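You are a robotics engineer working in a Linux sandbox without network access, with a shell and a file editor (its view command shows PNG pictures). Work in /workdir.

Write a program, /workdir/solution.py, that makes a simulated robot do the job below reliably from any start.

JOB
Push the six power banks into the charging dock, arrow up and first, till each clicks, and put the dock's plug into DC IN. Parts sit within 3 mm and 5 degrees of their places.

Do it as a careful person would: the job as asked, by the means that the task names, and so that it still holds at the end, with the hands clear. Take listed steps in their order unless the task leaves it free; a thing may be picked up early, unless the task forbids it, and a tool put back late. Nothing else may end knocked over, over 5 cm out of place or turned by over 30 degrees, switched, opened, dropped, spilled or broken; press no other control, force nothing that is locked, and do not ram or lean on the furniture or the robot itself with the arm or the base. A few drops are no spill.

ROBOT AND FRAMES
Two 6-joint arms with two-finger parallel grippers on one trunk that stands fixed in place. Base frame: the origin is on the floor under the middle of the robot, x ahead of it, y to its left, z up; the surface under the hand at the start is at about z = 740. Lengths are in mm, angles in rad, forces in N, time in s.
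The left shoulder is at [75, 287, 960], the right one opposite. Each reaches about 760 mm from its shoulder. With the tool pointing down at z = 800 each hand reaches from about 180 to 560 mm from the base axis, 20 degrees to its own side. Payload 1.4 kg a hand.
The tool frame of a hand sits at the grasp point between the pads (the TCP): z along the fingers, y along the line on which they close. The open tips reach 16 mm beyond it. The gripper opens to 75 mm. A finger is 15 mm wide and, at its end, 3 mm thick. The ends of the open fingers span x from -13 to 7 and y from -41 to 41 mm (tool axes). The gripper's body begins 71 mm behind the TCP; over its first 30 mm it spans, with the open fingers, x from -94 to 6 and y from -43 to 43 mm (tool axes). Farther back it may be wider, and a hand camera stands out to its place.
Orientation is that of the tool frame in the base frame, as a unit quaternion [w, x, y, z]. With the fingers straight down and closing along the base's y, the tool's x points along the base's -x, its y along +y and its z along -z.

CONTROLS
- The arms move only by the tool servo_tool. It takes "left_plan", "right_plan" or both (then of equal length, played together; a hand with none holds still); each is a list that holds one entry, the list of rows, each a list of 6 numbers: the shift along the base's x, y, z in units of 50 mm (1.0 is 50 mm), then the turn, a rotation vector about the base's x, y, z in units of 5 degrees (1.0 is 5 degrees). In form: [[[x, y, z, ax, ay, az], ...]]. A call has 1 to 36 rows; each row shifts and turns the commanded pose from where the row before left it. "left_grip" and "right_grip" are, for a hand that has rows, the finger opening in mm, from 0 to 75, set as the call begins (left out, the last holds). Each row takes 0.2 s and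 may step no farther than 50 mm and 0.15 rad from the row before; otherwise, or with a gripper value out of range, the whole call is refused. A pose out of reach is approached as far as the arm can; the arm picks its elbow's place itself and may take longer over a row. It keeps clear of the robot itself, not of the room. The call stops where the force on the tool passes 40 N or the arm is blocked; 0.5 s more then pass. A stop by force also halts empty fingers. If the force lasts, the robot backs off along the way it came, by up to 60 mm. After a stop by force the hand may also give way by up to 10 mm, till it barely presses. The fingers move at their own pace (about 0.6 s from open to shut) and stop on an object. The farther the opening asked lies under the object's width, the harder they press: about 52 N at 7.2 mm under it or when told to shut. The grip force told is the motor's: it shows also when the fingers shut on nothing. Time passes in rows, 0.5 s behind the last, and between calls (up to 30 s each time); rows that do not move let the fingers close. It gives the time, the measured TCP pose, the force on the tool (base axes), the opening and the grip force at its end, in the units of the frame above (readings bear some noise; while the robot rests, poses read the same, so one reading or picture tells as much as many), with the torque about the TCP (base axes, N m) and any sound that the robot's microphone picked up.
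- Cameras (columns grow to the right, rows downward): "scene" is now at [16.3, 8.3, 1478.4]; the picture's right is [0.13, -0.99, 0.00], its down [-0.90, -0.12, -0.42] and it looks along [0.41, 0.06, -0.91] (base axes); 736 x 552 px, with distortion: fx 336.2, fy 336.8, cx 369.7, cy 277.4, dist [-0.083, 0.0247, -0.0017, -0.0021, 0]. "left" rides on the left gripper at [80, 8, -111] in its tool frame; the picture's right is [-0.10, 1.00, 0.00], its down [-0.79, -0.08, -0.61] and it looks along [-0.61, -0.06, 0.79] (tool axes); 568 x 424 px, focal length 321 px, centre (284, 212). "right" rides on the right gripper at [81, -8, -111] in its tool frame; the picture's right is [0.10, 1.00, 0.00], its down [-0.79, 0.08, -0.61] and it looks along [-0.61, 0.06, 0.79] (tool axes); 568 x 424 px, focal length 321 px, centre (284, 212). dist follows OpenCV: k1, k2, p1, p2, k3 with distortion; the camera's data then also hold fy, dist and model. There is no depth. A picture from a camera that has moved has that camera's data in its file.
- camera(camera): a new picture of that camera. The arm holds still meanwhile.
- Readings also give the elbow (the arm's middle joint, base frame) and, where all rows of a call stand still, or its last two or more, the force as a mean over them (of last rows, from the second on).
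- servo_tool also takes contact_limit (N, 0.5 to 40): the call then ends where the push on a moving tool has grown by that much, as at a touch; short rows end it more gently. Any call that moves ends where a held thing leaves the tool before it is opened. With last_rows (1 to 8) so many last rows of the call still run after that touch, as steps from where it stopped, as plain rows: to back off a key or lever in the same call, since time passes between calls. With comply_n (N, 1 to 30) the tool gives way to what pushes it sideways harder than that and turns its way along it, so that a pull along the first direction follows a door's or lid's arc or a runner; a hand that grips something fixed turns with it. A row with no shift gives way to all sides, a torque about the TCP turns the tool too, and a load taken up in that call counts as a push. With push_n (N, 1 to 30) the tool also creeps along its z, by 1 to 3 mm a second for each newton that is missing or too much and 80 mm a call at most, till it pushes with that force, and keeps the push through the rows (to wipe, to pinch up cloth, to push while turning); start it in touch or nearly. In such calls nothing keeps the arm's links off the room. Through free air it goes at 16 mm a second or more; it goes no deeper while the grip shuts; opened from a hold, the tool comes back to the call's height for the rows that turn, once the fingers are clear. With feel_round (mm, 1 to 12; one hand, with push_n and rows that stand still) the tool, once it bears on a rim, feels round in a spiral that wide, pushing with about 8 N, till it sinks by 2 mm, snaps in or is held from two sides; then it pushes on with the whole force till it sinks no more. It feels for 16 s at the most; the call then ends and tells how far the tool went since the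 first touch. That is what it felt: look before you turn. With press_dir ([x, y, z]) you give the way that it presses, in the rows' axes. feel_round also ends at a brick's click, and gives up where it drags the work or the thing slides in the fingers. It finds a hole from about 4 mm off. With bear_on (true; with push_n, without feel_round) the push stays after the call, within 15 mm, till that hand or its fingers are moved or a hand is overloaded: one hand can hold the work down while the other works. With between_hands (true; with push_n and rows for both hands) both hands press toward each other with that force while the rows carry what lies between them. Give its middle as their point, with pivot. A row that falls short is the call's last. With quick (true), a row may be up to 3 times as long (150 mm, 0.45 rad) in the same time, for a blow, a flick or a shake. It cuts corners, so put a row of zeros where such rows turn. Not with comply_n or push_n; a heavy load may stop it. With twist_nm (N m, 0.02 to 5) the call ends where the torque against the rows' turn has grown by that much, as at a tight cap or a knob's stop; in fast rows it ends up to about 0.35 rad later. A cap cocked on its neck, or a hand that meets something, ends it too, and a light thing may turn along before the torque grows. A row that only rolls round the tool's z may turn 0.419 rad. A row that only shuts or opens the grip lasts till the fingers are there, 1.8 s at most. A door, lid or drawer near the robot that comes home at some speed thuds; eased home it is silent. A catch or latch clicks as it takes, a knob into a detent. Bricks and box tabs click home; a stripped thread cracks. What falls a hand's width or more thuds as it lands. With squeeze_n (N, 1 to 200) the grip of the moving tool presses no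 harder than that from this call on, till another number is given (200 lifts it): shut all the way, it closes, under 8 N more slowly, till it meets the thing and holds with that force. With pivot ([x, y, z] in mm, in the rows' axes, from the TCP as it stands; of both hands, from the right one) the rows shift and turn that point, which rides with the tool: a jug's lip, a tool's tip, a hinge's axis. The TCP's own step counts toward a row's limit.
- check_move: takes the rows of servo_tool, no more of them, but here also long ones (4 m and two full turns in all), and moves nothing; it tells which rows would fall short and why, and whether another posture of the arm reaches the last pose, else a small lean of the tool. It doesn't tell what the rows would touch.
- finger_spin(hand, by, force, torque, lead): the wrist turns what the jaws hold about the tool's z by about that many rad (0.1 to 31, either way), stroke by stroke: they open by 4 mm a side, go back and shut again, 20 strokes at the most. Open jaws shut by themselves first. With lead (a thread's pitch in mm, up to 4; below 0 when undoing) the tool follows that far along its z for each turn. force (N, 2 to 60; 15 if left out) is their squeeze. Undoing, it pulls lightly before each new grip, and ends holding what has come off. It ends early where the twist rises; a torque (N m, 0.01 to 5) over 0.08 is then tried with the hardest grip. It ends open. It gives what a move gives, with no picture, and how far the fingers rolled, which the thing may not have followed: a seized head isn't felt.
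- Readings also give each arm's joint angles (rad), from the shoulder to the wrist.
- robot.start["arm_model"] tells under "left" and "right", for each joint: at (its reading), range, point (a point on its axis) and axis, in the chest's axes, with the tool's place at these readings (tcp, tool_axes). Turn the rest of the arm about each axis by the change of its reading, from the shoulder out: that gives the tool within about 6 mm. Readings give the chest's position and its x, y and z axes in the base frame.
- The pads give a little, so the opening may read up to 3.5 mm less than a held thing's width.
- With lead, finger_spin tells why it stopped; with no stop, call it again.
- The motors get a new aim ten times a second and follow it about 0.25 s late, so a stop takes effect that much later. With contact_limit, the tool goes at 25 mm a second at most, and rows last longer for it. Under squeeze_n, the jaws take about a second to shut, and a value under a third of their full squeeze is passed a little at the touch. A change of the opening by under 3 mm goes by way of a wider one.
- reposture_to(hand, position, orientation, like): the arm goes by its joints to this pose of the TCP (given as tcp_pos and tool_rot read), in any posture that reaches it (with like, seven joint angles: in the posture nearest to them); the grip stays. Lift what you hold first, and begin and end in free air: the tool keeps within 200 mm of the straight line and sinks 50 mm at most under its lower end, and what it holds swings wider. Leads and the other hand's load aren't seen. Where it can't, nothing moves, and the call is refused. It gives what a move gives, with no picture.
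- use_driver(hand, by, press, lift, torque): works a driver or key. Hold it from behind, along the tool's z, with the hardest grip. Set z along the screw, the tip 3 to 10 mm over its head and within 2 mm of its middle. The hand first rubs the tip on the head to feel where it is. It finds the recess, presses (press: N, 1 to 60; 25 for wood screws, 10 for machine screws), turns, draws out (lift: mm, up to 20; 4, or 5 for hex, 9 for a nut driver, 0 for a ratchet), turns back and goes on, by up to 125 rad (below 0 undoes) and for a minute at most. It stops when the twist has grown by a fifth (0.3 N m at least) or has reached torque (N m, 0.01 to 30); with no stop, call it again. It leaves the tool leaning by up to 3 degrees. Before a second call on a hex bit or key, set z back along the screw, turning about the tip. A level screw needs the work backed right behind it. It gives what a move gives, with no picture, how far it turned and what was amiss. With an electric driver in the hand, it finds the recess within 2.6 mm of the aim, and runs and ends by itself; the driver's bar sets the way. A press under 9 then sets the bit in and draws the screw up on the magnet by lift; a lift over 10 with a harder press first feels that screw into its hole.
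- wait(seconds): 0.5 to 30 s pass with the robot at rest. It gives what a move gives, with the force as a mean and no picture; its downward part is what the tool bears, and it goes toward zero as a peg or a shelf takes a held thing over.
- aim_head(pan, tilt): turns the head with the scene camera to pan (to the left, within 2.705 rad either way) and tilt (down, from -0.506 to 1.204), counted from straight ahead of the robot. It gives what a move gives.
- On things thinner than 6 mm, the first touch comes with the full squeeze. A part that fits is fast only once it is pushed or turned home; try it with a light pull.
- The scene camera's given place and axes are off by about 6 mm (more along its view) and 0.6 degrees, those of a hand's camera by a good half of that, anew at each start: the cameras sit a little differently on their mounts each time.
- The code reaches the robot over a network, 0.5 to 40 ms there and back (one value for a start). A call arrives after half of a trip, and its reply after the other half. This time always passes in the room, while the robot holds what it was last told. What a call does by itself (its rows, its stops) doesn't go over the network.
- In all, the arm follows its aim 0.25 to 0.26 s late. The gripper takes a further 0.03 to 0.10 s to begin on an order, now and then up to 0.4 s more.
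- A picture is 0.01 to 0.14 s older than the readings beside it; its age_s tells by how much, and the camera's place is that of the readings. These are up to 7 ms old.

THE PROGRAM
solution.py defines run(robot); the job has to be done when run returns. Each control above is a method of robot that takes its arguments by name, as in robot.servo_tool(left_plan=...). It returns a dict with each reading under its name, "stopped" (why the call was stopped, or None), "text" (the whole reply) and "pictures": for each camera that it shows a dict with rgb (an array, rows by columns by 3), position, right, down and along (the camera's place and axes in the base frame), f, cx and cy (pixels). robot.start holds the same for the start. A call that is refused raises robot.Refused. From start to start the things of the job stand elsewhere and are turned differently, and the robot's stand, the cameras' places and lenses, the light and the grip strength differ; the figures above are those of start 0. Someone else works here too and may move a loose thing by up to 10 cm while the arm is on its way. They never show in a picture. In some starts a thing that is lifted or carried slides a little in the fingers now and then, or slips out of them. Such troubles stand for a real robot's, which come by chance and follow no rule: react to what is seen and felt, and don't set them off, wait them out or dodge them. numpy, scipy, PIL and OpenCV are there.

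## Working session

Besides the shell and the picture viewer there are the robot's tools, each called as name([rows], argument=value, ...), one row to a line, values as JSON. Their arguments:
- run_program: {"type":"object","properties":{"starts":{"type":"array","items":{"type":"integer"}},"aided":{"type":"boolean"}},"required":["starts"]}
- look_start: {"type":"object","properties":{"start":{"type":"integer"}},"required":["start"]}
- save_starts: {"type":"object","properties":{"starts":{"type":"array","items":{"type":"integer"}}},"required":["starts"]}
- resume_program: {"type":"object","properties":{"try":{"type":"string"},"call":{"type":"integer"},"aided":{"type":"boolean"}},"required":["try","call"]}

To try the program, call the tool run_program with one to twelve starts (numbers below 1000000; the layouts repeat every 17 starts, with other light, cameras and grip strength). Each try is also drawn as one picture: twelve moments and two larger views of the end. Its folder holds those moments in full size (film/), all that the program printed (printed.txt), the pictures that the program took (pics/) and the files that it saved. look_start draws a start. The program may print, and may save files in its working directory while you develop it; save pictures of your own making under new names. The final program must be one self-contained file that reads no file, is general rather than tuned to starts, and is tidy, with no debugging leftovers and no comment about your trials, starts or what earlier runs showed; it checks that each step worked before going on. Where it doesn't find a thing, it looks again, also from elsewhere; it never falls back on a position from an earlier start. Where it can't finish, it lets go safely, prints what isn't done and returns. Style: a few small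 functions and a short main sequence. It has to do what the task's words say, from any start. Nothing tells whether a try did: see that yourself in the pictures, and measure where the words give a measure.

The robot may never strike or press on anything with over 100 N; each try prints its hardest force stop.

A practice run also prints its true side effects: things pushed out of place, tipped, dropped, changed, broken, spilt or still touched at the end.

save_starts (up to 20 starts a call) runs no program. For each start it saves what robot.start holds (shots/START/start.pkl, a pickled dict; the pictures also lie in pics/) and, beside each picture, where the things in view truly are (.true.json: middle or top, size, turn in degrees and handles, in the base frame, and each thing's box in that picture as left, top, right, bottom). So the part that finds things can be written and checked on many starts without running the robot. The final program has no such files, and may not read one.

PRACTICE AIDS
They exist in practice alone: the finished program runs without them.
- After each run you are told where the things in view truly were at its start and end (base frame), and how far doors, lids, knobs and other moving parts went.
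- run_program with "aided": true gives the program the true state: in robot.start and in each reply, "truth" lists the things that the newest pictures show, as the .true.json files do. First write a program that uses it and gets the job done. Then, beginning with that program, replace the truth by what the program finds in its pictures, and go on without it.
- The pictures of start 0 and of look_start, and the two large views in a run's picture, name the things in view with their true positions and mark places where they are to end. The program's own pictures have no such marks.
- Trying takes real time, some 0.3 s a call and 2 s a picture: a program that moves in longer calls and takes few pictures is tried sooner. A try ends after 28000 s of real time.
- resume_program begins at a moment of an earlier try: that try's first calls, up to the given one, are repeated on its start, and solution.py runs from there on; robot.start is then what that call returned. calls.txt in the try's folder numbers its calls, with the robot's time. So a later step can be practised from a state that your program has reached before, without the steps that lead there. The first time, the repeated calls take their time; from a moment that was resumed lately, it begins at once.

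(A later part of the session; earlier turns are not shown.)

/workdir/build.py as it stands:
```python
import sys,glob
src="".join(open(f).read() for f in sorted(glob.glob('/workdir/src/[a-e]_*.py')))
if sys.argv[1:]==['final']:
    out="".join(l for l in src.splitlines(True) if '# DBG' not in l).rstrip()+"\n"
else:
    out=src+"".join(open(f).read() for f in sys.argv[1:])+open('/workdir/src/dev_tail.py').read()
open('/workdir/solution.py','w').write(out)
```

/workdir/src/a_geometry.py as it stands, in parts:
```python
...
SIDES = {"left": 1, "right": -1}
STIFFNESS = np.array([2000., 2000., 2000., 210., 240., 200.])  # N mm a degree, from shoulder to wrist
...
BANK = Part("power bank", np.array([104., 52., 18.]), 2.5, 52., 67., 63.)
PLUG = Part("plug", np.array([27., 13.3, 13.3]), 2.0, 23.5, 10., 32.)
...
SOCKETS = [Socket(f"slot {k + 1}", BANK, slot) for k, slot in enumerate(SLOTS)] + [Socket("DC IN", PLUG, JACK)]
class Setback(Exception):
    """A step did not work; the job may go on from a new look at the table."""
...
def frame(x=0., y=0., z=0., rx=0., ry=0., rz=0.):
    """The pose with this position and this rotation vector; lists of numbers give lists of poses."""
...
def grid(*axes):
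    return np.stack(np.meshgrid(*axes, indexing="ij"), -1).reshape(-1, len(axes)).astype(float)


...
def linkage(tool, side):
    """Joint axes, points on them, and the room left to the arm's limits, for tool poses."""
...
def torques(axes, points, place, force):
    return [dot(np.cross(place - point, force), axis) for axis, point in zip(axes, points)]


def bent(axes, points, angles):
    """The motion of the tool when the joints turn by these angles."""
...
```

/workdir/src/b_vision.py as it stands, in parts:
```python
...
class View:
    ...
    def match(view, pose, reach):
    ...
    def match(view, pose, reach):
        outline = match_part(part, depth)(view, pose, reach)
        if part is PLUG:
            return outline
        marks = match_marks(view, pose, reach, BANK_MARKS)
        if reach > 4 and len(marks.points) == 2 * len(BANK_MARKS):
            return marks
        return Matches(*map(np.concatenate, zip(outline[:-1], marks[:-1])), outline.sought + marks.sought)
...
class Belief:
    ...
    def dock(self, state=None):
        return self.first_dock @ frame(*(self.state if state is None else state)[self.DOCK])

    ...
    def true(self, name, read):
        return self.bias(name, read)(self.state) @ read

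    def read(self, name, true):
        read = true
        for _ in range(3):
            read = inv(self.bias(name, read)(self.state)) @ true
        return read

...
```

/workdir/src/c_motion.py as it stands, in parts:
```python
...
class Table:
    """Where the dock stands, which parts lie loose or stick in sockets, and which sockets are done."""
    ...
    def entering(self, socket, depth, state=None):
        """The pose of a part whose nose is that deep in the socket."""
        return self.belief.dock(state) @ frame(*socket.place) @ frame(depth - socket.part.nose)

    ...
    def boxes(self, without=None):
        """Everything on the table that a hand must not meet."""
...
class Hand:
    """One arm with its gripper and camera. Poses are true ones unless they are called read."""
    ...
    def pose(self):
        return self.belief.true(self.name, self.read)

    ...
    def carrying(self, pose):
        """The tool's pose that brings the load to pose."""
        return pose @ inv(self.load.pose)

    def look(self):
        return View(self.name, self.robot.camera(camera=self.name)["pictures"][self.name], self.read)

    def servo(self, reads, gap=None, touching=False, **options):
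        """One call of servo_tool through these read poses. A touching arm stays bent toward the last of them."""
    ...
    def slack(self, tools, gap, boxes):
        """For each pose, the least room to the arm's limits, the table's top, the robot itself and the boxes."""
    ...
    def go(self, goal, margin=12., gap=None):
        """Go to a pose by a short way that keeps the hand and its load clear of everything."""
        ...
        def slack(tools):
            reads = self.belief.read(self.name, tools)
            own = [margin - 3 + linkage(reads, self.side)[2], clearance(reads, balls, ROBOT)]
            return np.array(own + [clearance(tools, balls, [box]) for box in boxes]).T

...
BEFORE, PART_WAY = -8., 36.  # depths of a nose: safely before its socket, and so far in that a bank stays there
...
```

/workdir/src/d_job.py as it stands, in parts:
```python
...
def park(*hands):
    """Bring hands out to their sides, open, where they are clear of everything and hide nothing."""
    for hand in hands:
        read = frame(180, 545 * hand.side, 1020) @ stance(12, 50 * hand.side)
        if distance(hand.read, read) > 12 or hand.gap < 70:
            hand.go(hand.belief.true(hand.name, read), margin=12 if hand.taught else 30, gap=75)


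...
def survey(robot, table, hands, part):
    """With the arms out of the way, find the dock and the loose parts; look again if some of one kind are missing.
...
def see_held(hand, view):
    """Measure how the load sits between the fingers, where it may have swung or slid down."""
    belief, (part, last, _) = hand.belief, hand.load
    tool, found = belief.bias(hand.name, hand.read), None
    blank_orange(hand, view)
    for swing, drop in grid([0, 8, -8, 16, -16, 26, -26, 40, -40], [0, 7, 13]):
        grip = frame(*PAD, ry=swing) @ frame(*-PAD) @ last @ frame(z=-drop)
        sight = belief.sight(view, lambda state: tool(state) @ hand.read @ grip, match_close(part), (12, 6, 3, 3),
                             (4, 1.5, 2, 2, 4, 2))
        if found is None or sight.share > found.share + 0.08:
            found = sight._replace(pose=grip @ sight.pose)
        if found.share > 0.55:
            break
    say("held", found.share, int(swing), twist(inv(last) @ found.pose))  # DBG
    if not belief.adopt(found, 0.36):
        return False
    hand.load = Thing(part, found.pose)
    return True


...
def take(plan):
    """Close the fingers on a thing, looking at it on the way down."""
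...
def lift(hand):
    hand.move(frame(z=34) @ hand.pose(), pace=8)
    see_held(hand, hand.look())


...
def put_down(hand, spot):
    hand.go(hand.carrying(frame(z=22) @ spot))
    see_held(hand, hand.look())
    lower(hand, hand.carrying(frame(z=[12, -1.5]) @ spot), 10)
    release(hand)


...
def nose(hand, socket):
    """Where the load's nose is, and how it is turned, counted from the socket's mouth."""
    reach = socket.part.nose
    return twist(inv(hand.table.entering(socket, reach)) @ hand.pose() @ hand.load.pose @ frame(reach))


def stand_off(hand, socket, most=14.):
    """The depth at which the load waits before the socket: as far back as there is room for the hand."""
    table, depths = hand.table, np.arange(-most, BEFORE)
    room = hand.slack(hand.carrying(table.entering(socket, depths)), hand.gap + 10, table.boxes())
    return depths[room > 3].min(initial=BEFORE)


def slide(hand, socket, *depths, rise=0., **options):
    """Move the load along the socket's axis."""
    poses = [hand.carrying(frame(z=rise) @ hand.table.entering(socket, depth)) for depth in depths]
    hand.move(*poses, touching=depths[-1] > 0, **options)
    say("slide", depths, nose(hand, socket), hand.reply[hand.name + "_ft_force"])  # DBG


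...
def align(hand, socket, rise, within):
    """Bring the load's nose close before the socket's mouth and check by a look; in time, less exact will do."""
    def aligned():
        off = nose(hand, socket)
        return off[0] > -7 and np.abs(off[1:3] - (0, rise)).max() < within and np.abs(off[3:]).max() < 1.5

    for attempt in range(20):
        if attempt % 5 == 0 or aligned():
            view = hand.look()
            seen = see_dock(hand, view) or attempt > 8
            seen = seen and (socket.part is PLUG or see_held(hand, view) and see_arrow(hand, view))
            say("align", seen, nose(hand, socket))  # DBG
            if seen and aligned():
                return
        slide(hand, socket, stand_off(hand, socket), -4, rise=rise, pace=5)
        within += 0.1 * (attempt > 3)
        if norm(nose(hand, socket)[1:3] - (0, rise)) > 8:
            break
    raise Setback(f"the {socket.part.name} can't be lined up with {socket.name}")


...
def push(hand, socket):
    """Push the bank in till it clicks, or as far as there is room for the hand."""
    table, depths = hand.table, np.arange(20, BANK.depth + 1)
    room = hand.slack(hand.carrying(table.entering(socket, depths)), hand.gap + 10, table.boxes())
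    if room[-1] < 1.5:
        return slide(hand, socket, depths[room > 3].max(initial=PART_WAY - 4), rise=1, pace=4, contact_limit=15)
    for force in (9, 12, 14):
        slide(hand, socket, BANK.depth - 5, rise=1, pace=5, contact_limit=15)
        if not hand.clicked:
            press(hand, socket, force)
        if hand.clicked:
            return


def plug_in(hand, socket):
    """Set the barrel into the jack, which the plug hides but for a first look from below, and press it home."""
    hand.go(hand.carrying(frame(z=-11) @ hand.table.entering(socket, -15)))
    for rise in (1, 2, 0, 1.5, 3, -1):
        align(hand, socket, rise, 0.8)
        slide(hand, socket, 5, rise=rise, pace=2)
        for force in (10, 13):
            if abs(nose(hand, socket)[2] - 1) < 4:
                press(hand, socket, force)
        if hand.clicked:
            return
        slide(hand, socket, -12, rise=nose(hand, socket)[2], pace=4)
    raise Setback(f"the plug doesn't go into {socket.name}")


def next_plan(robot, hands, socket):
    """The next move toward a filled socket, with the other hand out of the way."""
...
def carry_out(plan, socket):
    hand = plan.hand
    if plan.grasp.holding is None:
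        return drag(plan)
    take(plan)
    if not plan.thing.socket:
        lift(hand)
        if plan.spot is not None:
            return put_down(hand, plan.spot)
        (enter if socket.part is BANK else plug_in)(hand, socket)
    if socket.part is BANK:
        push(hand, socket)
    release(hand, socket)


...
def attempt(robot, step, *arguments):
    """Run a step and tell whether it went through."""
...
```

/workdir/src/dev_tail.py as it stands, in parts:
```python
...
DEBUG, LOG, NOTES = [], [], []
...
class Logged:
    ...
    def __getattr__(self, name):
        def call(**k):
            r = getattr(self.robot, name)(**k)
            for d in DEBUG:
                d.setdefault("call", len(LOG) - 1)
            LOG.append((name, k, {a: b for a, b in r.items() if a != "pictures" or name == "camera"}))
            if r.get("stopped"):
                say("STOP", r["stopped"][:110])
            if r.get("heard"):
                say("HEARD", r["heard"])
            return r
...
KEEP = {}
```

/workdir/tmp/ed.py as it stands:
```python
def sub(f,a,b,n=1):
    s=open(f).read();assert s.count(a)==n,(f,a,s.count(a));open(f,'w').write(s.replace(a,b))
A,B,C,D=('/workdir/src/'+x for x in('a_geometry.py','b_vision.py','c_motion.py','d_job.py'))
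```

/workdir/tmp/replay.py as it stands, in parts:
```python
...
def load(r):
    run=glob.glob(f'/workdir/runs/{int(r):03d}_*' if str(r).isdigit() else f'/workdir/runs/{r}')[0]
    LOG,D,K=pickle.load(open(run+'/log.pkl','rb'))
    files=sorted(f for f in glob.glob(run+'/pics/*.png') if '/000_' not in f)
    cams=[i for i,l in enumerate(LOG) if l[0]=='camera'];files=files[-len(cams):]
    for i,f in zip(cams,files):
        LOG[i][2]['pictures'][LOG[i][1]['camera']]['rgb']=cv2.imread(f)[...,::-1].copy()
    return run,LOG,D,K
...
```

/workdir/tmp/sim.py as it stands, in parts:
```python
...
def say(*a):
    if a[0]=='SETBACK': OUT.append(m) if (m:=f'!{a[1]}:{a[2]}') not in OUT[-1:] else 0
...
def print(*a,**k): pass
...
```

```bash
cd /workdir; ls runs/032_start197; python - <<'E'
import json
d=json.load(open('/workdir/shots/0/pics/000_scene.true.json')) if __import__('os').path.exists('/workdir/shots/0/pics/000_scene.true.json') else None
print(json.dumps(d)[:1500])
E
```

```text
calls.txt
film
film.png
log.pkl
notes.txt
pics
printed.txt
solution.py
{"time_s": 0.0, "things": [{"name": "rental power bank", "centre": [438.0, 203.0, 749.0], "size": [52.0, 18.0, 104.0], "yaw": -77.0, "tilt": 90, "foot_top_z": [740.0, 758.0], "box": [311, 230, 326, 256]}, {"name": "rental power bank", "centre": [498.0, 333.0, 749.0], "size": [52.0, 18.0, 104.0], "yaw": -100.0, "tilt": 90, "foot_top_z": [740.0, 758.0], "box": [251, 192, 287, 232]}, {"name": "rental power bank", "centre": [277.0, 131.0, 749.0], "size": [52.0, 18.0, 104.0], "yaw": -50.0, "tilt": 90, "foot_top_z": [740.0, 758.0], "box": [310, 277, 352, 326]}, {"name": "rental power bank", "centre": [327.0, 329.0, 749.0], "size": [52.0, 18.0, 104.0], "yaw": -119.0, "tilt": 90, "foot_top_z": [740.0, 758.0], "box": [228, 249,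 276, 295]}, {"name": "rental power bank", "centre": [212.0, -15.0, 749.0], "size": [52.0, 18.0, 104.0], "yaw": -13.0, "tilt": 90, "foot_top_z": [740.0, 758.0], "box": [366, 318, 419, 352]}, {"name": "rental power bank", "centre": [344.0, -48.0, 749.0], "size": [52.0, 18.0, 104.0], "yaw": -169.0, "tilt": 90, "foot_top_z": [740.0, 758.0], "box": [390, 271, 437, 296]}, {"name": "dock plug", "centre": [365.0, -269.0, 747.0], "size": [14.0, 14.0, 38.0], "yaw": -89.0, "tilt": 90, "foot_top_z": [740.0, 754.0], "box": [504, 280, 512, 300]}, {"name": "dock cord", "centre": [415.0, -390.0, 743.0], "corners": [[660.0, -450.0, 750.0], [308.0, -273.0, 745.0], [265.0, -347.0, 742.0], [660.0, -450.0, 750.0]], "top_z": 750.0, "box": [507, 194, 571, 335]}, {"name": "dock leafle
```

```bash
cd /workdir && python - <<'E'
exec(open('tmp/ed.py').read())
sub(D,'''    """Measure how the load sits between the fingers, where it may have swung or slid down."""
''','''    """Measure how the load sits between the fingers, where it may have swung or slid down.

    The plug's outline is the same from below as from above, so it is sought only near its last pose.
    """
''')
sub(D,'''    for swing, drop in grid([0, 8, -8, 16, -16, 26, -26, 40, -40], [0, 7, 13]):
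''','''    for swing, drop in grid([0, 8, -8, 16, -16, 26, -26, 40, -40], [0, 7, 13]) if part is BANK else grid([0, -4, 4], 0):
''')
sub(D,'''def stand_off(hand, socket, most=14.):
    """The depth at which the load waits before the socket: as far back as there is room for the hand."""
    table, depths = hand.table, np.arange(-most, BEFORE)
    room = hand.slack(hand.carrying(table.entering(socket, depths)), hand.gap + 10, table.boxes())
    return depths[room > 3].min(initial=BEFORE)
''','''def room_along(hand, socket, depths):
    """The room for the hand with its load at these depths in the socket."""
    return hand.slack(hand.carrying(hand.table.entering(socket, depths)), hand.gap + 10, hand.table.boxes())


def check_grip(hand, socket):
    room = room_along(hand, socket, np.array([0., 10.])).min()
    say("room", room)  # DBG
    if room < -8:
        raise Setback(f"the {socket.part.name} sits too badly in the fingers")


def stand_off(hand, socket, most=14.):
    """The depth at which the load waits before the socket: as far back as there is room for the hand."""
    depths = np.arange(-most, BEFORE)
    return depths[room_along(hand, socket, depths) > 3].min(initial=BEFORE)
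''')
sub(D,'''    table, depths = hand.table, np.arange(20, BANK.depth + 1)
    room = hand.slack(hand.carrying(table.entering(socket, depths)), hand.gap + 10, table.boxes())
''','''    depths = np.arange(20, BANK.depth + 1)
    room = room_along(hand, socket, depths)
''')
sub(D,'''            if seen and aligned():
                return
''','''            if seen and aligned():
                return
            check_grip(hand, socket)
''')
sub(D,'''            return put_down(hand, plan.spot)
''','''            return put_down(hand, plan.spot)
        check_grip(hand, socket)
''')
sub(D,'''    for rise in (1, 2, 0, 1.5, 3, -1):
''','''    for rise in (1, 2, 0.5):
''')
sub(D,'''            if abs(nose(hand, socket)[2] - 1) < 4:
''','''            if -2.5 < nose(hand, socket)[2] < 5:  # on the jack's rim the hand is turned aside
''')
sub('src/dev_tail.py','''        for d in DEBUG:
            d.setdefault("call", len(LOG) - 1)
        light =''','''        if "truth" in LOG[-1][2]:
            print([(t["name"][-4:], t.get("tilt"), t.get("foot_top_z")) for t in LOG[-1][2]["truth"] if "tilt" in t])
        for d in DEBUG:
            d.setdefault("call", len(LOG) - 1)
        light =''')
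E
python tmp/sim.py 4 3 && python build.py; python - <<'E'
import glob,re,numpy as np
for run in sorted(glob.glob('/workdir/runs/02[4-9]_*')+glob.glob('/workdir/runs/03[0-9]_*')):
    t=open(run+'/notes.txt').read().split('PLAN DC IN')[0]
    for l in t.splitlines():
        if ' held ' in l:
            v=np.array(re.findall(r'\[([-\d\. e]+)\]',l[l.index(']')+1:])[0].split(),float);sh=float(l.split()[2])
            if sh>=.36 and (abs(v[4])>7 or abs(v[2])>5): print(run[14:],l)
E
```

```text
3 42s rt27 rows1191 hi123 det226 own3 l6/a10t32> l9/a-10t38 l8/a-35t42+ r8/a-10t38 l8/a-35t42+ l9/a-20t35 l8/a-35t42+ l12/a-40t32 l12/a-40t32 l6/a30t0> l10/a-10t32 l9/a-40t32+ r12/a-6t38Traceback (most recent call last):
  File "<stdin>", line 6, in <module>
IndexError: list index out of range
```

```bash
cd /workdir && python - <<'E'
import glob,re,numpy as np
for run in sorted(glob.glob('/workdir/runs/02[4-9]_*')+glob.glob('/workdir/runs/03[0-9]_*')):
    t=open(run+'/notes.txt').read().split('PLAN DC IN')[0]
    for l in t.splitlines():
        if re.match(r'\[\d+\] held ',l):
            v=np.array(re.findall(r'\[([-\d\. e]+)\]',l[l.index(']')+1:])[0].split(),float);sh=float(l.split()[2])
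            if sh>=.36 and (abs(v[4])>7 or abs(v[2])>5): print(run[14:],l)
E
```

```text
025_start85 [132] held 0.59 0 [-0.92  0.32 -5.38 -0.28 -0.16 -0.43]
025_start85 [185] held 0.57 0 [ 1.17  1.33 -5.74 -0.04  0.54 -0.14]
027_start102 [219] held 0.55 0 [ 1.13  0.55 -6.28  0.39  0.66 -0.01]
027_start111 [94] held 0.68 0 [-1.23 -0.31 -7.02 -0.51  6.76 -0.15]
028_start102 [90] held 0.36 0 [-2.76 -0.2  -7.25  0.1   2.59 -0.18]
028_start102 [90] held 0.38 -8 [-3.82 -0.2  -7.05 -0.22 10.48 -0.15]
028_start136 [121] held 0.36 -8 [ 2.8  -0.21 -0.62 -0.47  7.34 -0.27]
029_start170 [113] held 0.68 0 [-0.22 -0.67 -5.38 -0.18 -0.2  -0.19]
029_start170 [162] held 0.59 0 [-0.13  0.06 -6.5  -0.53 -0.44 -0.3 ]
029_start175 [103] held 0.57 0 [  1.24  -0.62 -11.62  -0.22  -1.13   0.25]
032_start196 [98] held 0.75 0 [-0.26 -0.33 -6.57 -0.14  0.21 -0.18]
```

run_program(starts=[193,197,199,200,201,202,203,206], aided=true)

```text
start 193: the program ran to its end; ended at 452 s after 172 calls; force stops 0; side effects: none; picture: runs/033_start193/film.png
truly, at the start (base frame, mm): rental power bank middle [569.0, 288.0, 749.0], turned -101.0 degrees; rental power bank middle [534.0, 412.0, 749.0], turned -107.0 degrees; rental power bank middle [330.0, 241.0, 749.0], turned -55.0 degrees; rental power bank middle [382.0, 375.0, 749.0], turned -90.0 degrees; rental power bank middle [375.0, 95.0, 749.0], turned -24.0 degrees; rental power bank middle [392.0, -78.0, 749.0], turned -157.0 degrees; dock plug middle [466.0, -215.0, 747.0], turned -92.0 degrees; dock cord middle [514.0, -309.0, 743.0]
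truly, at the end (base frame, mm): rental power bank middle [521.0, 150.0, 774.0], turned -90.0 degrees; rental power bank middle [521.0, 72.0, 822.0], turned -90.0 degrees; rental power bank middle [521.0, -6.0, 822.0], turned -90.0 degrees; rental power bank middle [521.0, 150.0, 822.0], turned -90.0 degrees; rental power bank middle [521.0, -6.0, 774.0], turned -90.0 degrees; rental power bank middle [521.0, 72.0, 774.0], turned -90.0 degrees; dock plug middle [495.0, -72.0, 799.0], turned -89.0 degrees
All six power banks and the plug have clicked home.
[('bank', 90, [765.0, 783.0]), ('bank', 90, [812.0, 832.0]), ('bank', 90, [812.0, 832.0]), ('bank', 90, [813.0, 831.0]), ('bank', 90, [765.0, 783.0]), ('bank', 90, [765.0, 783.0]), ('plug', 87, [791.0, 807.0])]

start 197: the program ran to its end; ended at 557 s after 211 calls; force stops 0; side effects: none; picture: runs/033_start197/film.png
truly, at the start (base frame, mm): rental power bank middle [494.0, 261.0, 749.0], turned -98.0 degrees; rental power bank middle [587.0, 355.0, 749.0], turned -112.0 degrees; rental power bank middle [368.0, 166.0, 749.0], turned -63.0 degrees; rental power bank middle [318.0, 325.0, 749.0], turned -81.0 degrees; rental power bank middle [382.0, -87.0, 749.0], turned -18.0 degrees; rental power bank middle [275.0, -46.0, 749.0], turned -147.0 degrees; dock plug middle [462.0, -261.0, 747.0], turned -93.0 degrees; dock cord middle [475.0, -352.0, 743.0]
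truly, at the end (base frame, mm): rental power bank middle [471.0, -56.0, 774.0], turned -90.0 degrees; rental power bank middle [471.0, 100.0, 822.0], turned -90.0 degrees; rental power bank middle [471.0, 22.0, 774.0], turned -90.0 degrees; rental power bank middle [471.0, -56.0, 822.0], turned -90.0 degrees; rental power bank middle [471.0, 100.0, 774.0], turned -90.0 degrees; rental power bank middle [471.0, 22.0, 822.0], turned -90.0 degrees; dock plug middle [445.0, -122.0, 799.0], turned -90.0 degrees
All six power banks and the plug have clicked home.
[('bank', 90, [765.0, 783.0]), ('bank', 90, [813.0, 831.0]), ('bank', 90, [765.0, 783.0]), ('bank', 90, [813.0, 831.0]), ('bank', 90, [765.0, 783.0]), ('bank', 90, [813.0, 831.0]), ('plug', 87, [791.0, 807.0])]

start 199: the program ran to its end; ended at 535 s after 213 calls; force stops 0; side effects: none; picture: runs/033_start199/film.png
truly, at the start (base frame, mm): rental power bank middle [470.0, 187.0, 749.0], turned -102.0 degrees; rental power bank middle [474.0, 344.0, 749.0], turned -86.0 degrees; rental power bank middle [297.0, 105.0, 749.0], turned -72.0 degrees; rental power bank middle [300.0, 249.0, 749.0], turned -90.0 degrees; rental power bank middle [352.0, -31.0, 749.0], turned -30.0 degrees; rental power bank middle [345.0, -236.0, 749.0], turned -153.0 degrees; dock plug middle [428.0, -329.0, 747.0], turned -84.0 degrees; dock cord middle [467.0, -417.0, 743.0]
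truly, at the end (base frame, mm): rental power bank middle [471.0, -28.0, 774.0], turned -90.0 degrees; rental power bank middle [471.0, 50.0, 822.0], turned -90.0 degrees; rental power bank middle [471.0, -106.0, 822.0], turned -90.0 degrees; rental power bank middle [471.0, -28.0, 822.0], turned -90.0 degrees; rental power bank middle [471.0, 50.0, 774.0], turned -90.0 degrees; rental power bank middle [471.0, -106.0, 774.0], turned -90.0 degrees; dock plug middle [445.0, -172.0, 799.0], turned -90.0 degrees
All six power banks and the plug have clicked home.
[('bank', 90, [765.0, 783.0]), ('bank', 90, [813.0, 831.0]), ('bank', 90, [813.0, 831.0]), ('bank', 90, [813.0, 831.0]), ('bank', 90, [765.0, 783.0]), ('bank', 90, [765.0, 783.0]), ('plug', 88, [791.0, 806.0])]

start 200: the program ran to its end; ended at 554 s after 228 calls; force stops 0; side effects: none; picture: runs/033_start200/film.png
truly, at the start (base frame, mm): rental power bank middle [575.0, 204.0, 749.0], turned -107.0 degrees; rental power bank middle [550.0, 305.0, 749.0], turned -96.0 degrees; rental power bank middle [382.0, 141.0, 749.0], turned -40.0 degrees; rental power bank middle [377.0, 293.0, 749.0], turned -122.0 degrees; rental power bank middle [355.0, -8.0, 749.0], turned -10.0 degrees; rental power bank middle [460.0, -140.0, 749.0], turned -148.0 degrees
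truly, at the end (base frame, mm): rental power bank middle [571.0, -28.0, 774.0], turned -90.0 degrees; rental power bank middle [571.0, -28.0, 822.0], turned -90.0 degrees; rental power bank middle [571.0, -106.0, 774.0], turned -90.0 degrees; rental power bank middle [571.0, -106.0, 822.0], turned -90.0 degrees; rental power bank middle [571.0, 50.0, 822.0], turned -90.0 degrees; rental power bank middle [571.0, 50.0, 774.0], turned -90.0 degrees; dock plug middle [545.0, -172.0, 799.0], turned -90.0 degrees
advance: the power bank has left the fingers
All six power banks and the plug have clicked home.
[('bank', 90, [765.0, 783.0]), ('bank', 90, [813.0, 831.0]), ('bank', 90, [765.0, 783.0]), ('bank', 90, [812.0, 832.0]), ('bank', 90, [813.0, 831.0]), ('bank', 90, [765.0, 783.0]), ('plug', 88, [791.0, 807.0])]

start 201: the program ran to its end; ended at 512 s after 202 calls; force stops 0; side effects: none; picture: runs/033_start201/film.png
truly, at the start (base frame, mm): rental power bank middle [550.0, 187.0, 749.0], turned -98.0 degrees; rental power bank middle [643.0, 306.0, 749.0], turned -95.0 degrees; rental power bank middle [339.0, 102.0, 749.0], turned -104.0 degrees; rental power bank middle [353.0, 321.0, 749.0], turned -72.0 degrees; rental power bank middle [402.0, -37.0, 749.0], turned -11.0 degrees; rental power bank middle [404.0, -199.0, 749.0], turned 170.0 degrees; dock plug middle [479.0, -332.0, 747.0], turned -91.0 degrees; dock cord middle [517.0, -413.0, 743.0]
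truly, at the end (base frame, mm): rental power bank middle [521.0, 50.0, 774.0], turned -90.0 degrees; rental power bank middle [521.0, 50.0, 822.0], turned -90.0 degrees; rental power bank middle [521.0, -28.0, 822.0], turned -90.0 degrees; rental power bank middle [521.0, -106.0, 822.0], turned -90.0 degrees; rental power bank middle [521.0, -28.0, 774.0], turned -90.0 degrees; rental power bank middle [521.0, -106.0, 774.0], turned -90.0 degrees; dock plug middle [495.0, -172.0, 799.0], turned -90.0 degrees
advance: the power bank does not lie as it seemed to
All six power banks and the plug have clicked home.
[('bank', 90, [765.0, 783.0]), ('bank', 90, [813.0, 831.0]), ('bank', 90, [813.0, 831.0]), ('bank', 90, [813.0, 831.0]), ('bank', 90, [765.0, 783.0]), ('bank', 90, [765.0, 783.0]), ('plug', 87, [791.0, 807.0])]

start 202: the program ran to its end; ended at 629 s after 246 calls; force stops 0; side effects: none; picture: runs/033_start202/film.png
truly, at the start (base frame, mm): rental power bank middle [511.0, 183.0, 749.0], turned -68.0 degrees; rental power bank middle [567.0, 300.0, 749.0], turned -135.0 degrees; rental power bank middle [345.0, 96.0, 749.0], turned -42.0 degrees; rental power bank middle [372.0, 243.0, 749.0], turned -127.0 degrees; rental power bank middle [378.0, -37.0, 749.0], turned -25.0 degrees; rental power bank middle [366.0, -170.0, 749.0], turned 166.0 degrees; dock plug middle [461.0, -280.0, 747.0], turned -93.0 degrees; dock cord middle [476.0, -391.0, 743.0]
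truly, at the end (base frame, mm): rental power bank middle [471.0, -28.0, 774.0], turned -90.0 degrees; rental power bank middle [471.0, -106.0, 822.0], turned -90.0 degrees; rental power bank middle [471.0, 50.0, 822.0], turned -90.0 degrees; rental power bank middle [471.0, -28.0, 822.0], turned -90.0 degrees; rental power bank middle [471.0, 50.0, 774.0], turned -90.0 degrees; rental power bank middle [471.0, -106.0, 774.0], turned -90.0 degrees; dock plug middle [445.0, -172.0, 799.0], turned -90.0 degrees
advance: the power bank has left the fingers
advance: the power bank has left the fingers
All six power banks and the plug have clicked home.
[('bank', 90, [765.0, 783.0]), ('bank', 90, [812.0, 832.0]), ('bank', 90, [813.0, 831.0]), ('bank', 90, [812.0, 832.0]), ('bank', 90, [765.0, 783.0]), ('bank', 90, [765.0, 783.0]), ('plug', 87, [791.0, 807.0])]

start 203: the program ran to its end; ended at 558 s after 230 calls; force stops 0; side effects: none; picture: runs/033_start203/film.png
truly, at the start (base frame, mm): rental power bank middle [593.0, 217.0, 749.0], turned -101.0 degrees; rental power bank middle [538.0, 326.0, 749.0], turned -96.0 degrees; rental power bank middle [366.0, 146.0, 749.0], turned -43.0 degrees; rental power bank middle [319.0, 347.0, 749.0], turned -83.0 degrees; rental power bank middle [440.0, -97.0, 749.0], turned -19.0 degrees; rental power bank middle [341.0, -191.0, 749.0], turned 170.0 degrees; dock plug middle [460.0, -276.0, 747.0], turned -87.0 degrees; dock cord middle [513.0, -365.0, 743.0]
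truly, at the end (base frame, mm): rental power bank middle [521.0, 100.0, 774.0], turned -90.0 degrees; rental power bank middle [521.0, 22.0, 822.0], turned -90.0 degrees; rental power bank middle [521.0, -56.0, 774.0], turned -90.0 degrees; rental power bank middle [521.0, -56.0, 822.0], turned -90.0 degrees; rental power bank middle [521.0, 22.0, 774.0], turned -90.0 degrees; rental power bank middle [521.0, 100.0, 822.0], turned -90.0 degrees; dock plug middle [495.0, -122.0, 799.0], turned -90.0 degrees
advance: the power bank does not lie as it seemed to
advance: the power bank has left the fingers
All six power banks and the plug have clicked home.
[('bank', 90, [765.0, 783.0]), ('bank', 90, [813.0, 831.0]), ('bank', 90, [765.0, 783.0]), ('bank', 90, [813.0, 831.0]), ('bank', 90, [765.0, 783.0]), ('bank', 90, [813.0, 831.0]), ('plug', 88, [791.0, 806.0])]

start 206: the program ran to its end; ended at 465 s after 191 calls; force stops 0; side effects: none; picture: runs/033_start206/film.png
truly, at the start (base frame, mm): rental power bank middle [516.0, 50.0, 749.0], turned -83.0 degrees; rental power bank middle [515.0, 234.0, 749.0], turned -134.0 degrees; rental power bank middle [336.0, 47.0, 749.0], turned -59.0 degrees; rental power bank middle [359.0, 215.0, 749.0], turned -85.0 degrees; rental power bank middle [366.0, -108.0, 749.0], turned 14.0 degrees; rental power bank middle [377.0, -302.0, 749.0], turned -179.0 degrees; dock plug middle [457.0, -386.0, 747.0], turned -87.0 degrees; dock cord middle [513.0, -501.0, 743.0]
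truly, at the end (base frame, mm): rental power bank middle [521.0, -50.0, 774.0], turned -90.0 degrees; rental power bank middle [521.0, -50.0, 822.0], turned -90.0 degrees; rental power bank middle [521.0, -128.0, 822.0], turned -90.0 degrees; rental power bank middle [521.0, -206.0, 822.0], turned -90.0 degrees; rental power bank middle [521.0, -128.0, 774.0], turned -90.0 degrees; rental power bank middle [521.0, -206.0, 774.0], turned -90.0 degrees; dock plug middle [495.0, -272.0, 799.0], turned -90.0 degrees
All six power banks and the plug have clicked home.
[('bank', 90, [765.0, 783.0]), ('bank', 90, [812.0, 832.0]), ('bank', 90, [812.0, 831.0]), ('bank', 90, [813.0, 831.0]), ('bank', 90, [765.0, 783.0]), ('bank', 90, [765.0, 783.0]), ('plug', 87, [791.0, 807.0])]
```

```bash
cd /workdir && cat > tmp/dev8.py <<'E'


VARIANTS = [dict(pitch=0, fz=0), dict(pitch=3, fz=0), dict(pitch=3, fz=-0.15), dict(pitch=0, fz=-0.15)]
RES = []


def plug_truth():
    t = [t for t in LOG[-1][2].get("truth", []) if "plug" in t["name"]]
    return (t[0]["centre"], t[0]["yaw"], t[0]["tilt"]) if t else None


def press2(hand, socket, force, fz):
    mouth, rows = hand.table.entering(socket, socket.part.nose), np.arange(36)
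    ramp = np.interp(rows, [-1, 9, 30, 34], [0, 1, 1, 0])
    way = np.interp(rows, [12, 28], [0, np.clip(socket.part.depth - nose(hand, socket)[0], 5, 10)])
    phase, wiggle = np.radians(60) * rows, 2 * np.minimum(2 * ramp, 1)
    forces = np.c_[force * ramp, wiggle * np.sin(phase), wiggle * np.cos(phase) + fz * force * ramp] @ mouth[:3, :3].T
    axes, points, _ = linkage(hand.pose(), hand.side)
    angles = torques(axes, points, mouth[:3, 3], forces) / STIFFNESS[:, None]
    tools = bent(axes, points, angles) @ frame(*np.outer(mouth[:3, 0], way)) @ hand.pose()
    hand.servo(hand.belief.read(hand.name, tools), touching=True, contact_limit=28)
    say("press", force, nose(hand, socket), hand.reply[hand.name + "_ft_force"], (hand.reply["stopped"] or "")[:18])


def cycle(robot, hands, socket, v):
    plan = next_plan(robot, hands, socket)
    hand = plan.hand
    if plan.spot is not None:
        return carry_out(plan, socket)
    take(plan)
    lift(hand)
    true_load = hand.load
    hand.load = hand.load._replace(pose=hand.load.pose @ frame(PLUG.nose, ry=v["pitch"]) @ frame(-PLUG.nose))
    hand.go(hand.carrying(frame(z=-11) @ hand.table.entering(socket, -15)))
    r = dict(v=v, dock=hand.belief.dock(), presses=[])
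    RES.append(r)
    align(hand, socket, v.get("rise", 1), 0.8)
    r["aligned"] = nose(hand, socket), plug_truth()
    slide(hand, socket, 5, rise=v.get("rise", 1), pace=2)
    r["slid"] = nose(hand, socket)
    for force in (10, 13, 13, 16):
        if -2.5 < nose(hand, socket)[2] < 5 and not (hand.clicked and force != 13) and not (hand.clicked and len(r["presses"]) > 1):
            press2(hand, socket, force, v["fz"])
            r["presses"].append((hand.clicked, nose(hand, socket)))
    hand.look()
    r["end"] = plug_truth()
    say("RESULT", v, [p[0] for p in r["presses"]], r["aligned"][1], r["end"])
    for _ in range(4):
        if nose(hand, socket)[0] > -10:
            slide(hand, socket, -25, rise=0, pace=4)
    hand.clicked = False
    put_down(hand, hand.source.pose if "home" not in KEEP else KEEP["home"])
    KEEP.setdefault("home", hand.source.pose)


def dev_run(robot):
    table = Table()
    hands = [Hand(robot, name, table) for name in SIDES]
    survey(robot, table, hands, BANK)
    ready = [hand for hand in hands[1:] if attempt(robot, teach, hand)]
    KEEP["res"] = RES
    socket = SOCKETS[-1]
    order = int(abs(robot.start["right_tcp_pos"][0] * 10)) % len(VARIANTS)
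    for k in range(12):
        if not attempt(robot, cycle, robot, ready, socket, VARIANTS[(k + order) % len(VARIANTS)]):
            ready[0].clicked = False
            attempt(robot, recover, ready[0], socket, 0)
            ready[0].load = None
    park(*hands)
E
python build.py tmp/dev8.py
```

```text
(no output)
```

run_program(starts=[197,199,200,201,206,193], aided=true)

```text
start 197: the program ran to its end; ended at 878 s after 336 calls; force stops 0; side effects: none; picture: runs/034_start197/film.png
truly, at the start (base frame, mm): rental power bank middle [494.0, 261.0, 749.0], turned -98.0 degrees; rental power bank middle [587.0, 355.0, 749.0], turned -112.0 degrees; rental power bank middle [368.0, 166.0, 749.0], turned -63.0 degrees; rental power bank middle [318.0, 325.0, 749.0], turned -81.0 degrees; rental power bank middle [382.0, -87.0, 749.0], turned -18.0 degrees; rental power bank middle [275.0, -46.0, 749.0], turned -147.0 degrees; dock plug middle [462.0, -261.0, 747.0], turned -93.0 degrees; dock cord middle [475.0, -352.0, 743.0]
truly, at the end (base frame, mm): rental power bank middle [494.0, 261.0, 749.0], turned -98.0 degrees; rental power bank middle [587.0, 355.0, 749.0], turned -112.0 degrees; rental power bank middle [368.0, 166.0, 749.0], turned -63.0 degrees; rental power bank middle [318.0, 325.0, 749.0], turned -81.0 degrees; rental power bank middle [382.0, -87.0, 749.0], turned -18.0 degrees; rental power bank middle [275.0, -46.0, 749.0], turned -147.0 degrees; dock plug middle [465.0, -264.0, 747.0], turned -96.0 degrees; dock cord middle [480.0, -340.0, 743.0]
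[('bank', 90, [740.0, 758.0]), ('bank', 90, [740.0, 758.0]), ('bank', 90, [740.0, 758.0]), ('bank', 90, [740.0, 758.0]), ('bank', 90, [740.0, 758.0]), ('bank', 90, [740.0, 758.0]), ('plug', 90, [740.0, 754.0])]

start 199: the program ran to its end; ended at 779 s after 345 calls; force stops 0; side effects: none; picture: runs/034_start199/film.png
truly, at the start (base frame, mm): rental power bank middle [470.0, 187.0, 749.0], turned -102.0 degrees; rental power bank middle [474.0, 344.0, 749.0], turned -86.0 degrees; rental power bank middle [297.0, 105.0, 749.0], turned -72.0 degrees; rental power bank middle [300.0, 249.0, 749.0], turned -90.0 degrees; rental power bank middle [352.0, -31.0, 749.0], turned -30.0 degrees; rental power bank middle [345.0, -236.0, 749.0], turned -153.0 degrees; dock plug middle [428.0, -329.0, 747.0], turned -84.0 degrees; dock cord middle [467.0, -417.0, 743.0]
truly, at the end (base frame, mm): rental power bank middle [470.0, 187.0, 749.0], turned -102.0 degrees; rental power bank middle [474.0, 344.0, 749.0], turned -86.0 degrees; rental power bank middle [297.0, 105.0, 749.0], turned -72.0 degrees; rental power bank middle [300.0, 249.0, 749.0], turned -90.0 degrees; rental power bank middle [352.0, -31.0, 749.0], turned -30.0 degrees; rental power bank middle [353.0, -229.0, 749.0], turned -145.0 degrees; dock plug middle [426.0, -334.0, 747.0], turned -88.0 degrees; dock cord middle [474.0, -407.0, 743.0]
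[('bank', 90, [740.0, 758.0]), ('bank', 90, [740.0, 758.0]), ('bank', 90, [740.0, 758.0]), ('bank', 90, [740.0, 758.0]), ('bank', 90, [740.0, 758.0]), ('bank', 90, [740.0, 758.0]), ('plug', 90, [740.0, 754.0])]

start 200: the program ran to its end; ended at 942 s after 365 calls; force stops 0; side effects: none; picture: runs/034_start200/film.png
truly, at the start (base frame, mm): rental power bank middle [575.0, 204.0, 749.0], turned -107.0 degrees; rental power bank middle [550.0, 305.0, 749.0], turned -96.0 degrees; rental power bank middle [382.0, 141.0, 749.0], turned -40.0 degrees; rental power bank middle [377.0, 293.0, 749.0], turned -122.0 degrees; rental power bank middle [355.0, -8.0, 749.0], turned -10.0 degrees; rental power bank middle [460.0, -140.0, 749.0], turned -148.0 degrees
truly, at the end (base frame, mm): rental power bank middle [575.0, 204.0, 749.0], turned -107.0 degrees; rental power bank middle [550.0, 305.0, 749.0], turned -96.0 degrees; rental power bank middle [382.0, 141.0, 749.0], turned -40.0 degrees; rental power bank middle [377.0, 293.0, 749.0], turned -122.0 degrees; rental power bank middle [355.0, -8.0, 749.0], turned -10.0 degrees; rental power bank middle [460.0, -140.0, 749.0], turned -148.0 degrees; dock plug middle [537.0, -270.0, 747.0], turned -91.0 degrees
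[('bank', 90, [740.0, 758.0]), ('bank', 90, [740.0, 758.0]), ('bank', 90, [740.0, 758.0]), ('bank', 90, [740.0, 758.0]), ('bank', 90, [740.0, 758.0]), ('bank', 90, [740.0, 758.0]), ('plug', 90, [740.0, 754.0])]

start 201: the program ran to its end; ended at 792 s after 361 calls; force stops 0; side effects: none; picture: runs/034_start201/film.png
truly, at the start (base frame, mm): rental power bank middle [550.0, 187.0, 749.0], turned -98.0 degrees; rental power bank middle [643.0, 306.0, 749.0], turned -95.0 degrees; rental power bank middle [339.0, 102.0, 749.0], turned -104.0 degrees; rental power bank middle [353.0, 321.0, 749.0], turned -72.0 degrees; rental power bank middle [402.0, -37.0, 749.0], turned -11.0 degrees; rental power bank middle [404.0, -199.0, 749.0], turned 170.0 degrees; dock plug middle [479.0, -332.0, 747.0], turned -91.0 degrees; dock cord middle [517.0, -413.0, 743.0]
truly, at the end (base frame, mm): rental power bank middle [550.0, 187.0, 749.0], turned -98.0 degrees; rental power bank middle [643.0, 306.0, 749.0], turned -95.0 degrees; rental power bank middle [339.0, 102.0, 749.0], turned -104.0 degrees; rental power bank middle [353.0, 321.0, 749.0], turned -72.0 degrees; rental power bank middle [402.0, -37.0, 749.0], turned -11.0 degrees; rental power bank middle [404.0, -199.0, 749.0], turned 170.0 degrees; dock plug middle [479.0, -336.0, 747.0], turned -93.0 degrees
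[('bank', 90, [740.0, 758.0]), ('bank', 90, [740.0, 758.0]), ('bank', 90, [740.0, 758.0]), ('bank', 90, [740.0, 758.0]), ('bank', 90, [740.0, 758.0]), ('bank', 90, [740.0, 758.0]), ('plug', 90, [740.0, 754.0])]

start 206: the program ran to its end; ended at 765 s after 325 calls; force stops 0; side effects: none; picture: runs/034_start206/film.png
truly, at the start (base frame, mm): rental power bank middle [516.0, 50.0, 749.0], turned -83.0 degrees; rental power bank middle [515.0, 234.0, 749.0], turned -134.0 degrees; rental power bank middle [336.0, 47.0, 749.0], turned -59.0 degrees; rental power bank middle [359.0, 215.0, 749.0], turned -85.0 degrees; rental power bank middle [366.0, -108.0, 749.0], turned 14.0 degrees; rental power bank middle [377.0, -302.0, 749.0], turned -179.0 degrees; dock plug middle [457.0, -386.0, 747.0], turned -87.0 degrees; dock cord middle [513.0, -501.0, 743.0]
truly, at the end (base frame, mm): rental power bank middle [516.0, 50.0, 749.0], turned -83.0 degrees; rental power bank middle [515.0, 234.0, 749.0], turned -134.0 degrees; rental power bank middle [336.0, 47.0, 749.0], turned -59.0 degrees; rental power bank middle [359.0, 215.0, 749.0], turned -85.0 degrees; rental power bank middle [366.0, -108.0, 749.0], turned 14.0 degrees; rental power bank middle [377.0, -302.0, 749.0], turned -179.0 degrees; dock plug middle [459.0, -388.0, 747.0], turned -90.0 degrees
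cycle: the fingers don't get down round the plug
[('bank', 90, [740.0, 758.0]), ('bank', 90, [740.0, 758.0]), ('bank', 90, [740.0, 758.0]), ('bank', 90, [740.0, 758.0]), ('bank', 90, [740.0, 758.0]), ('bank', 90, [740.0, 758.0]), ('plug', 90, [740.0, 754.0])]

start 193: the program ran to its end; ended at 908 s after 356 calls; force stops 0; side effects: none; picture: runs/034_start193/film.png
truly, at the start (base frame, mm): rental power bank middle [569.0, 288.0, 749.0], turned -101.0 degrees; rental power bank middle [534.0, 412.0, 749.0], turned -107.0 degrees; rental power bank middle [330.0, 241.0, 749.0], turned -55.0 degrees; rental power bank middle [382.0, 375.0, 749.0], turned -90.0 degrees; rental power bank middle [375.0, 95.0, 749.0], turned -24.0 degrees; rental power bank middle [392.0, -78.0, 749.0], turned -157.0 degrees; dock plug middle [466.0, -215.0, 747.0], turned -92.0 degrees; dock cord middle [514.0, -309.0, 743.0]
truly, at the end (base frame, mm): rental power bank middle [569.0, 288.0, 749.0], turned -101.0 degrees; rental power bank middle [534.0, 412.0, 749.0], turned -107.0 degrees; rental power bank middle [330.0, 241.0, 749.0], turned -55.0 degrees; rental power bank middle [382.0, 375.0, 749.0], turned -90.0 degrees; rental power bank middle [375.0, 95.0, 749.0], turned -24.0 degrees; rental power bank middle [392.0, -78.0, 749.0], turned -157.0 degrees; dock plug middle [469.0, -215.0, 747.0], turned -93.0 degrees
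[('bank', 90, [740.0, 758.0]), ('bank', 90, [740.0, 758.0]), ('bank', 90, [740.0, 758.0]), ('bank', 90, [740.0, 758.0]), ('bank', 90, [740.0, 758.0]), ('bank', 90, [740.0, 758.0]), ('plug', 90, [740.0, 754.0])]
```

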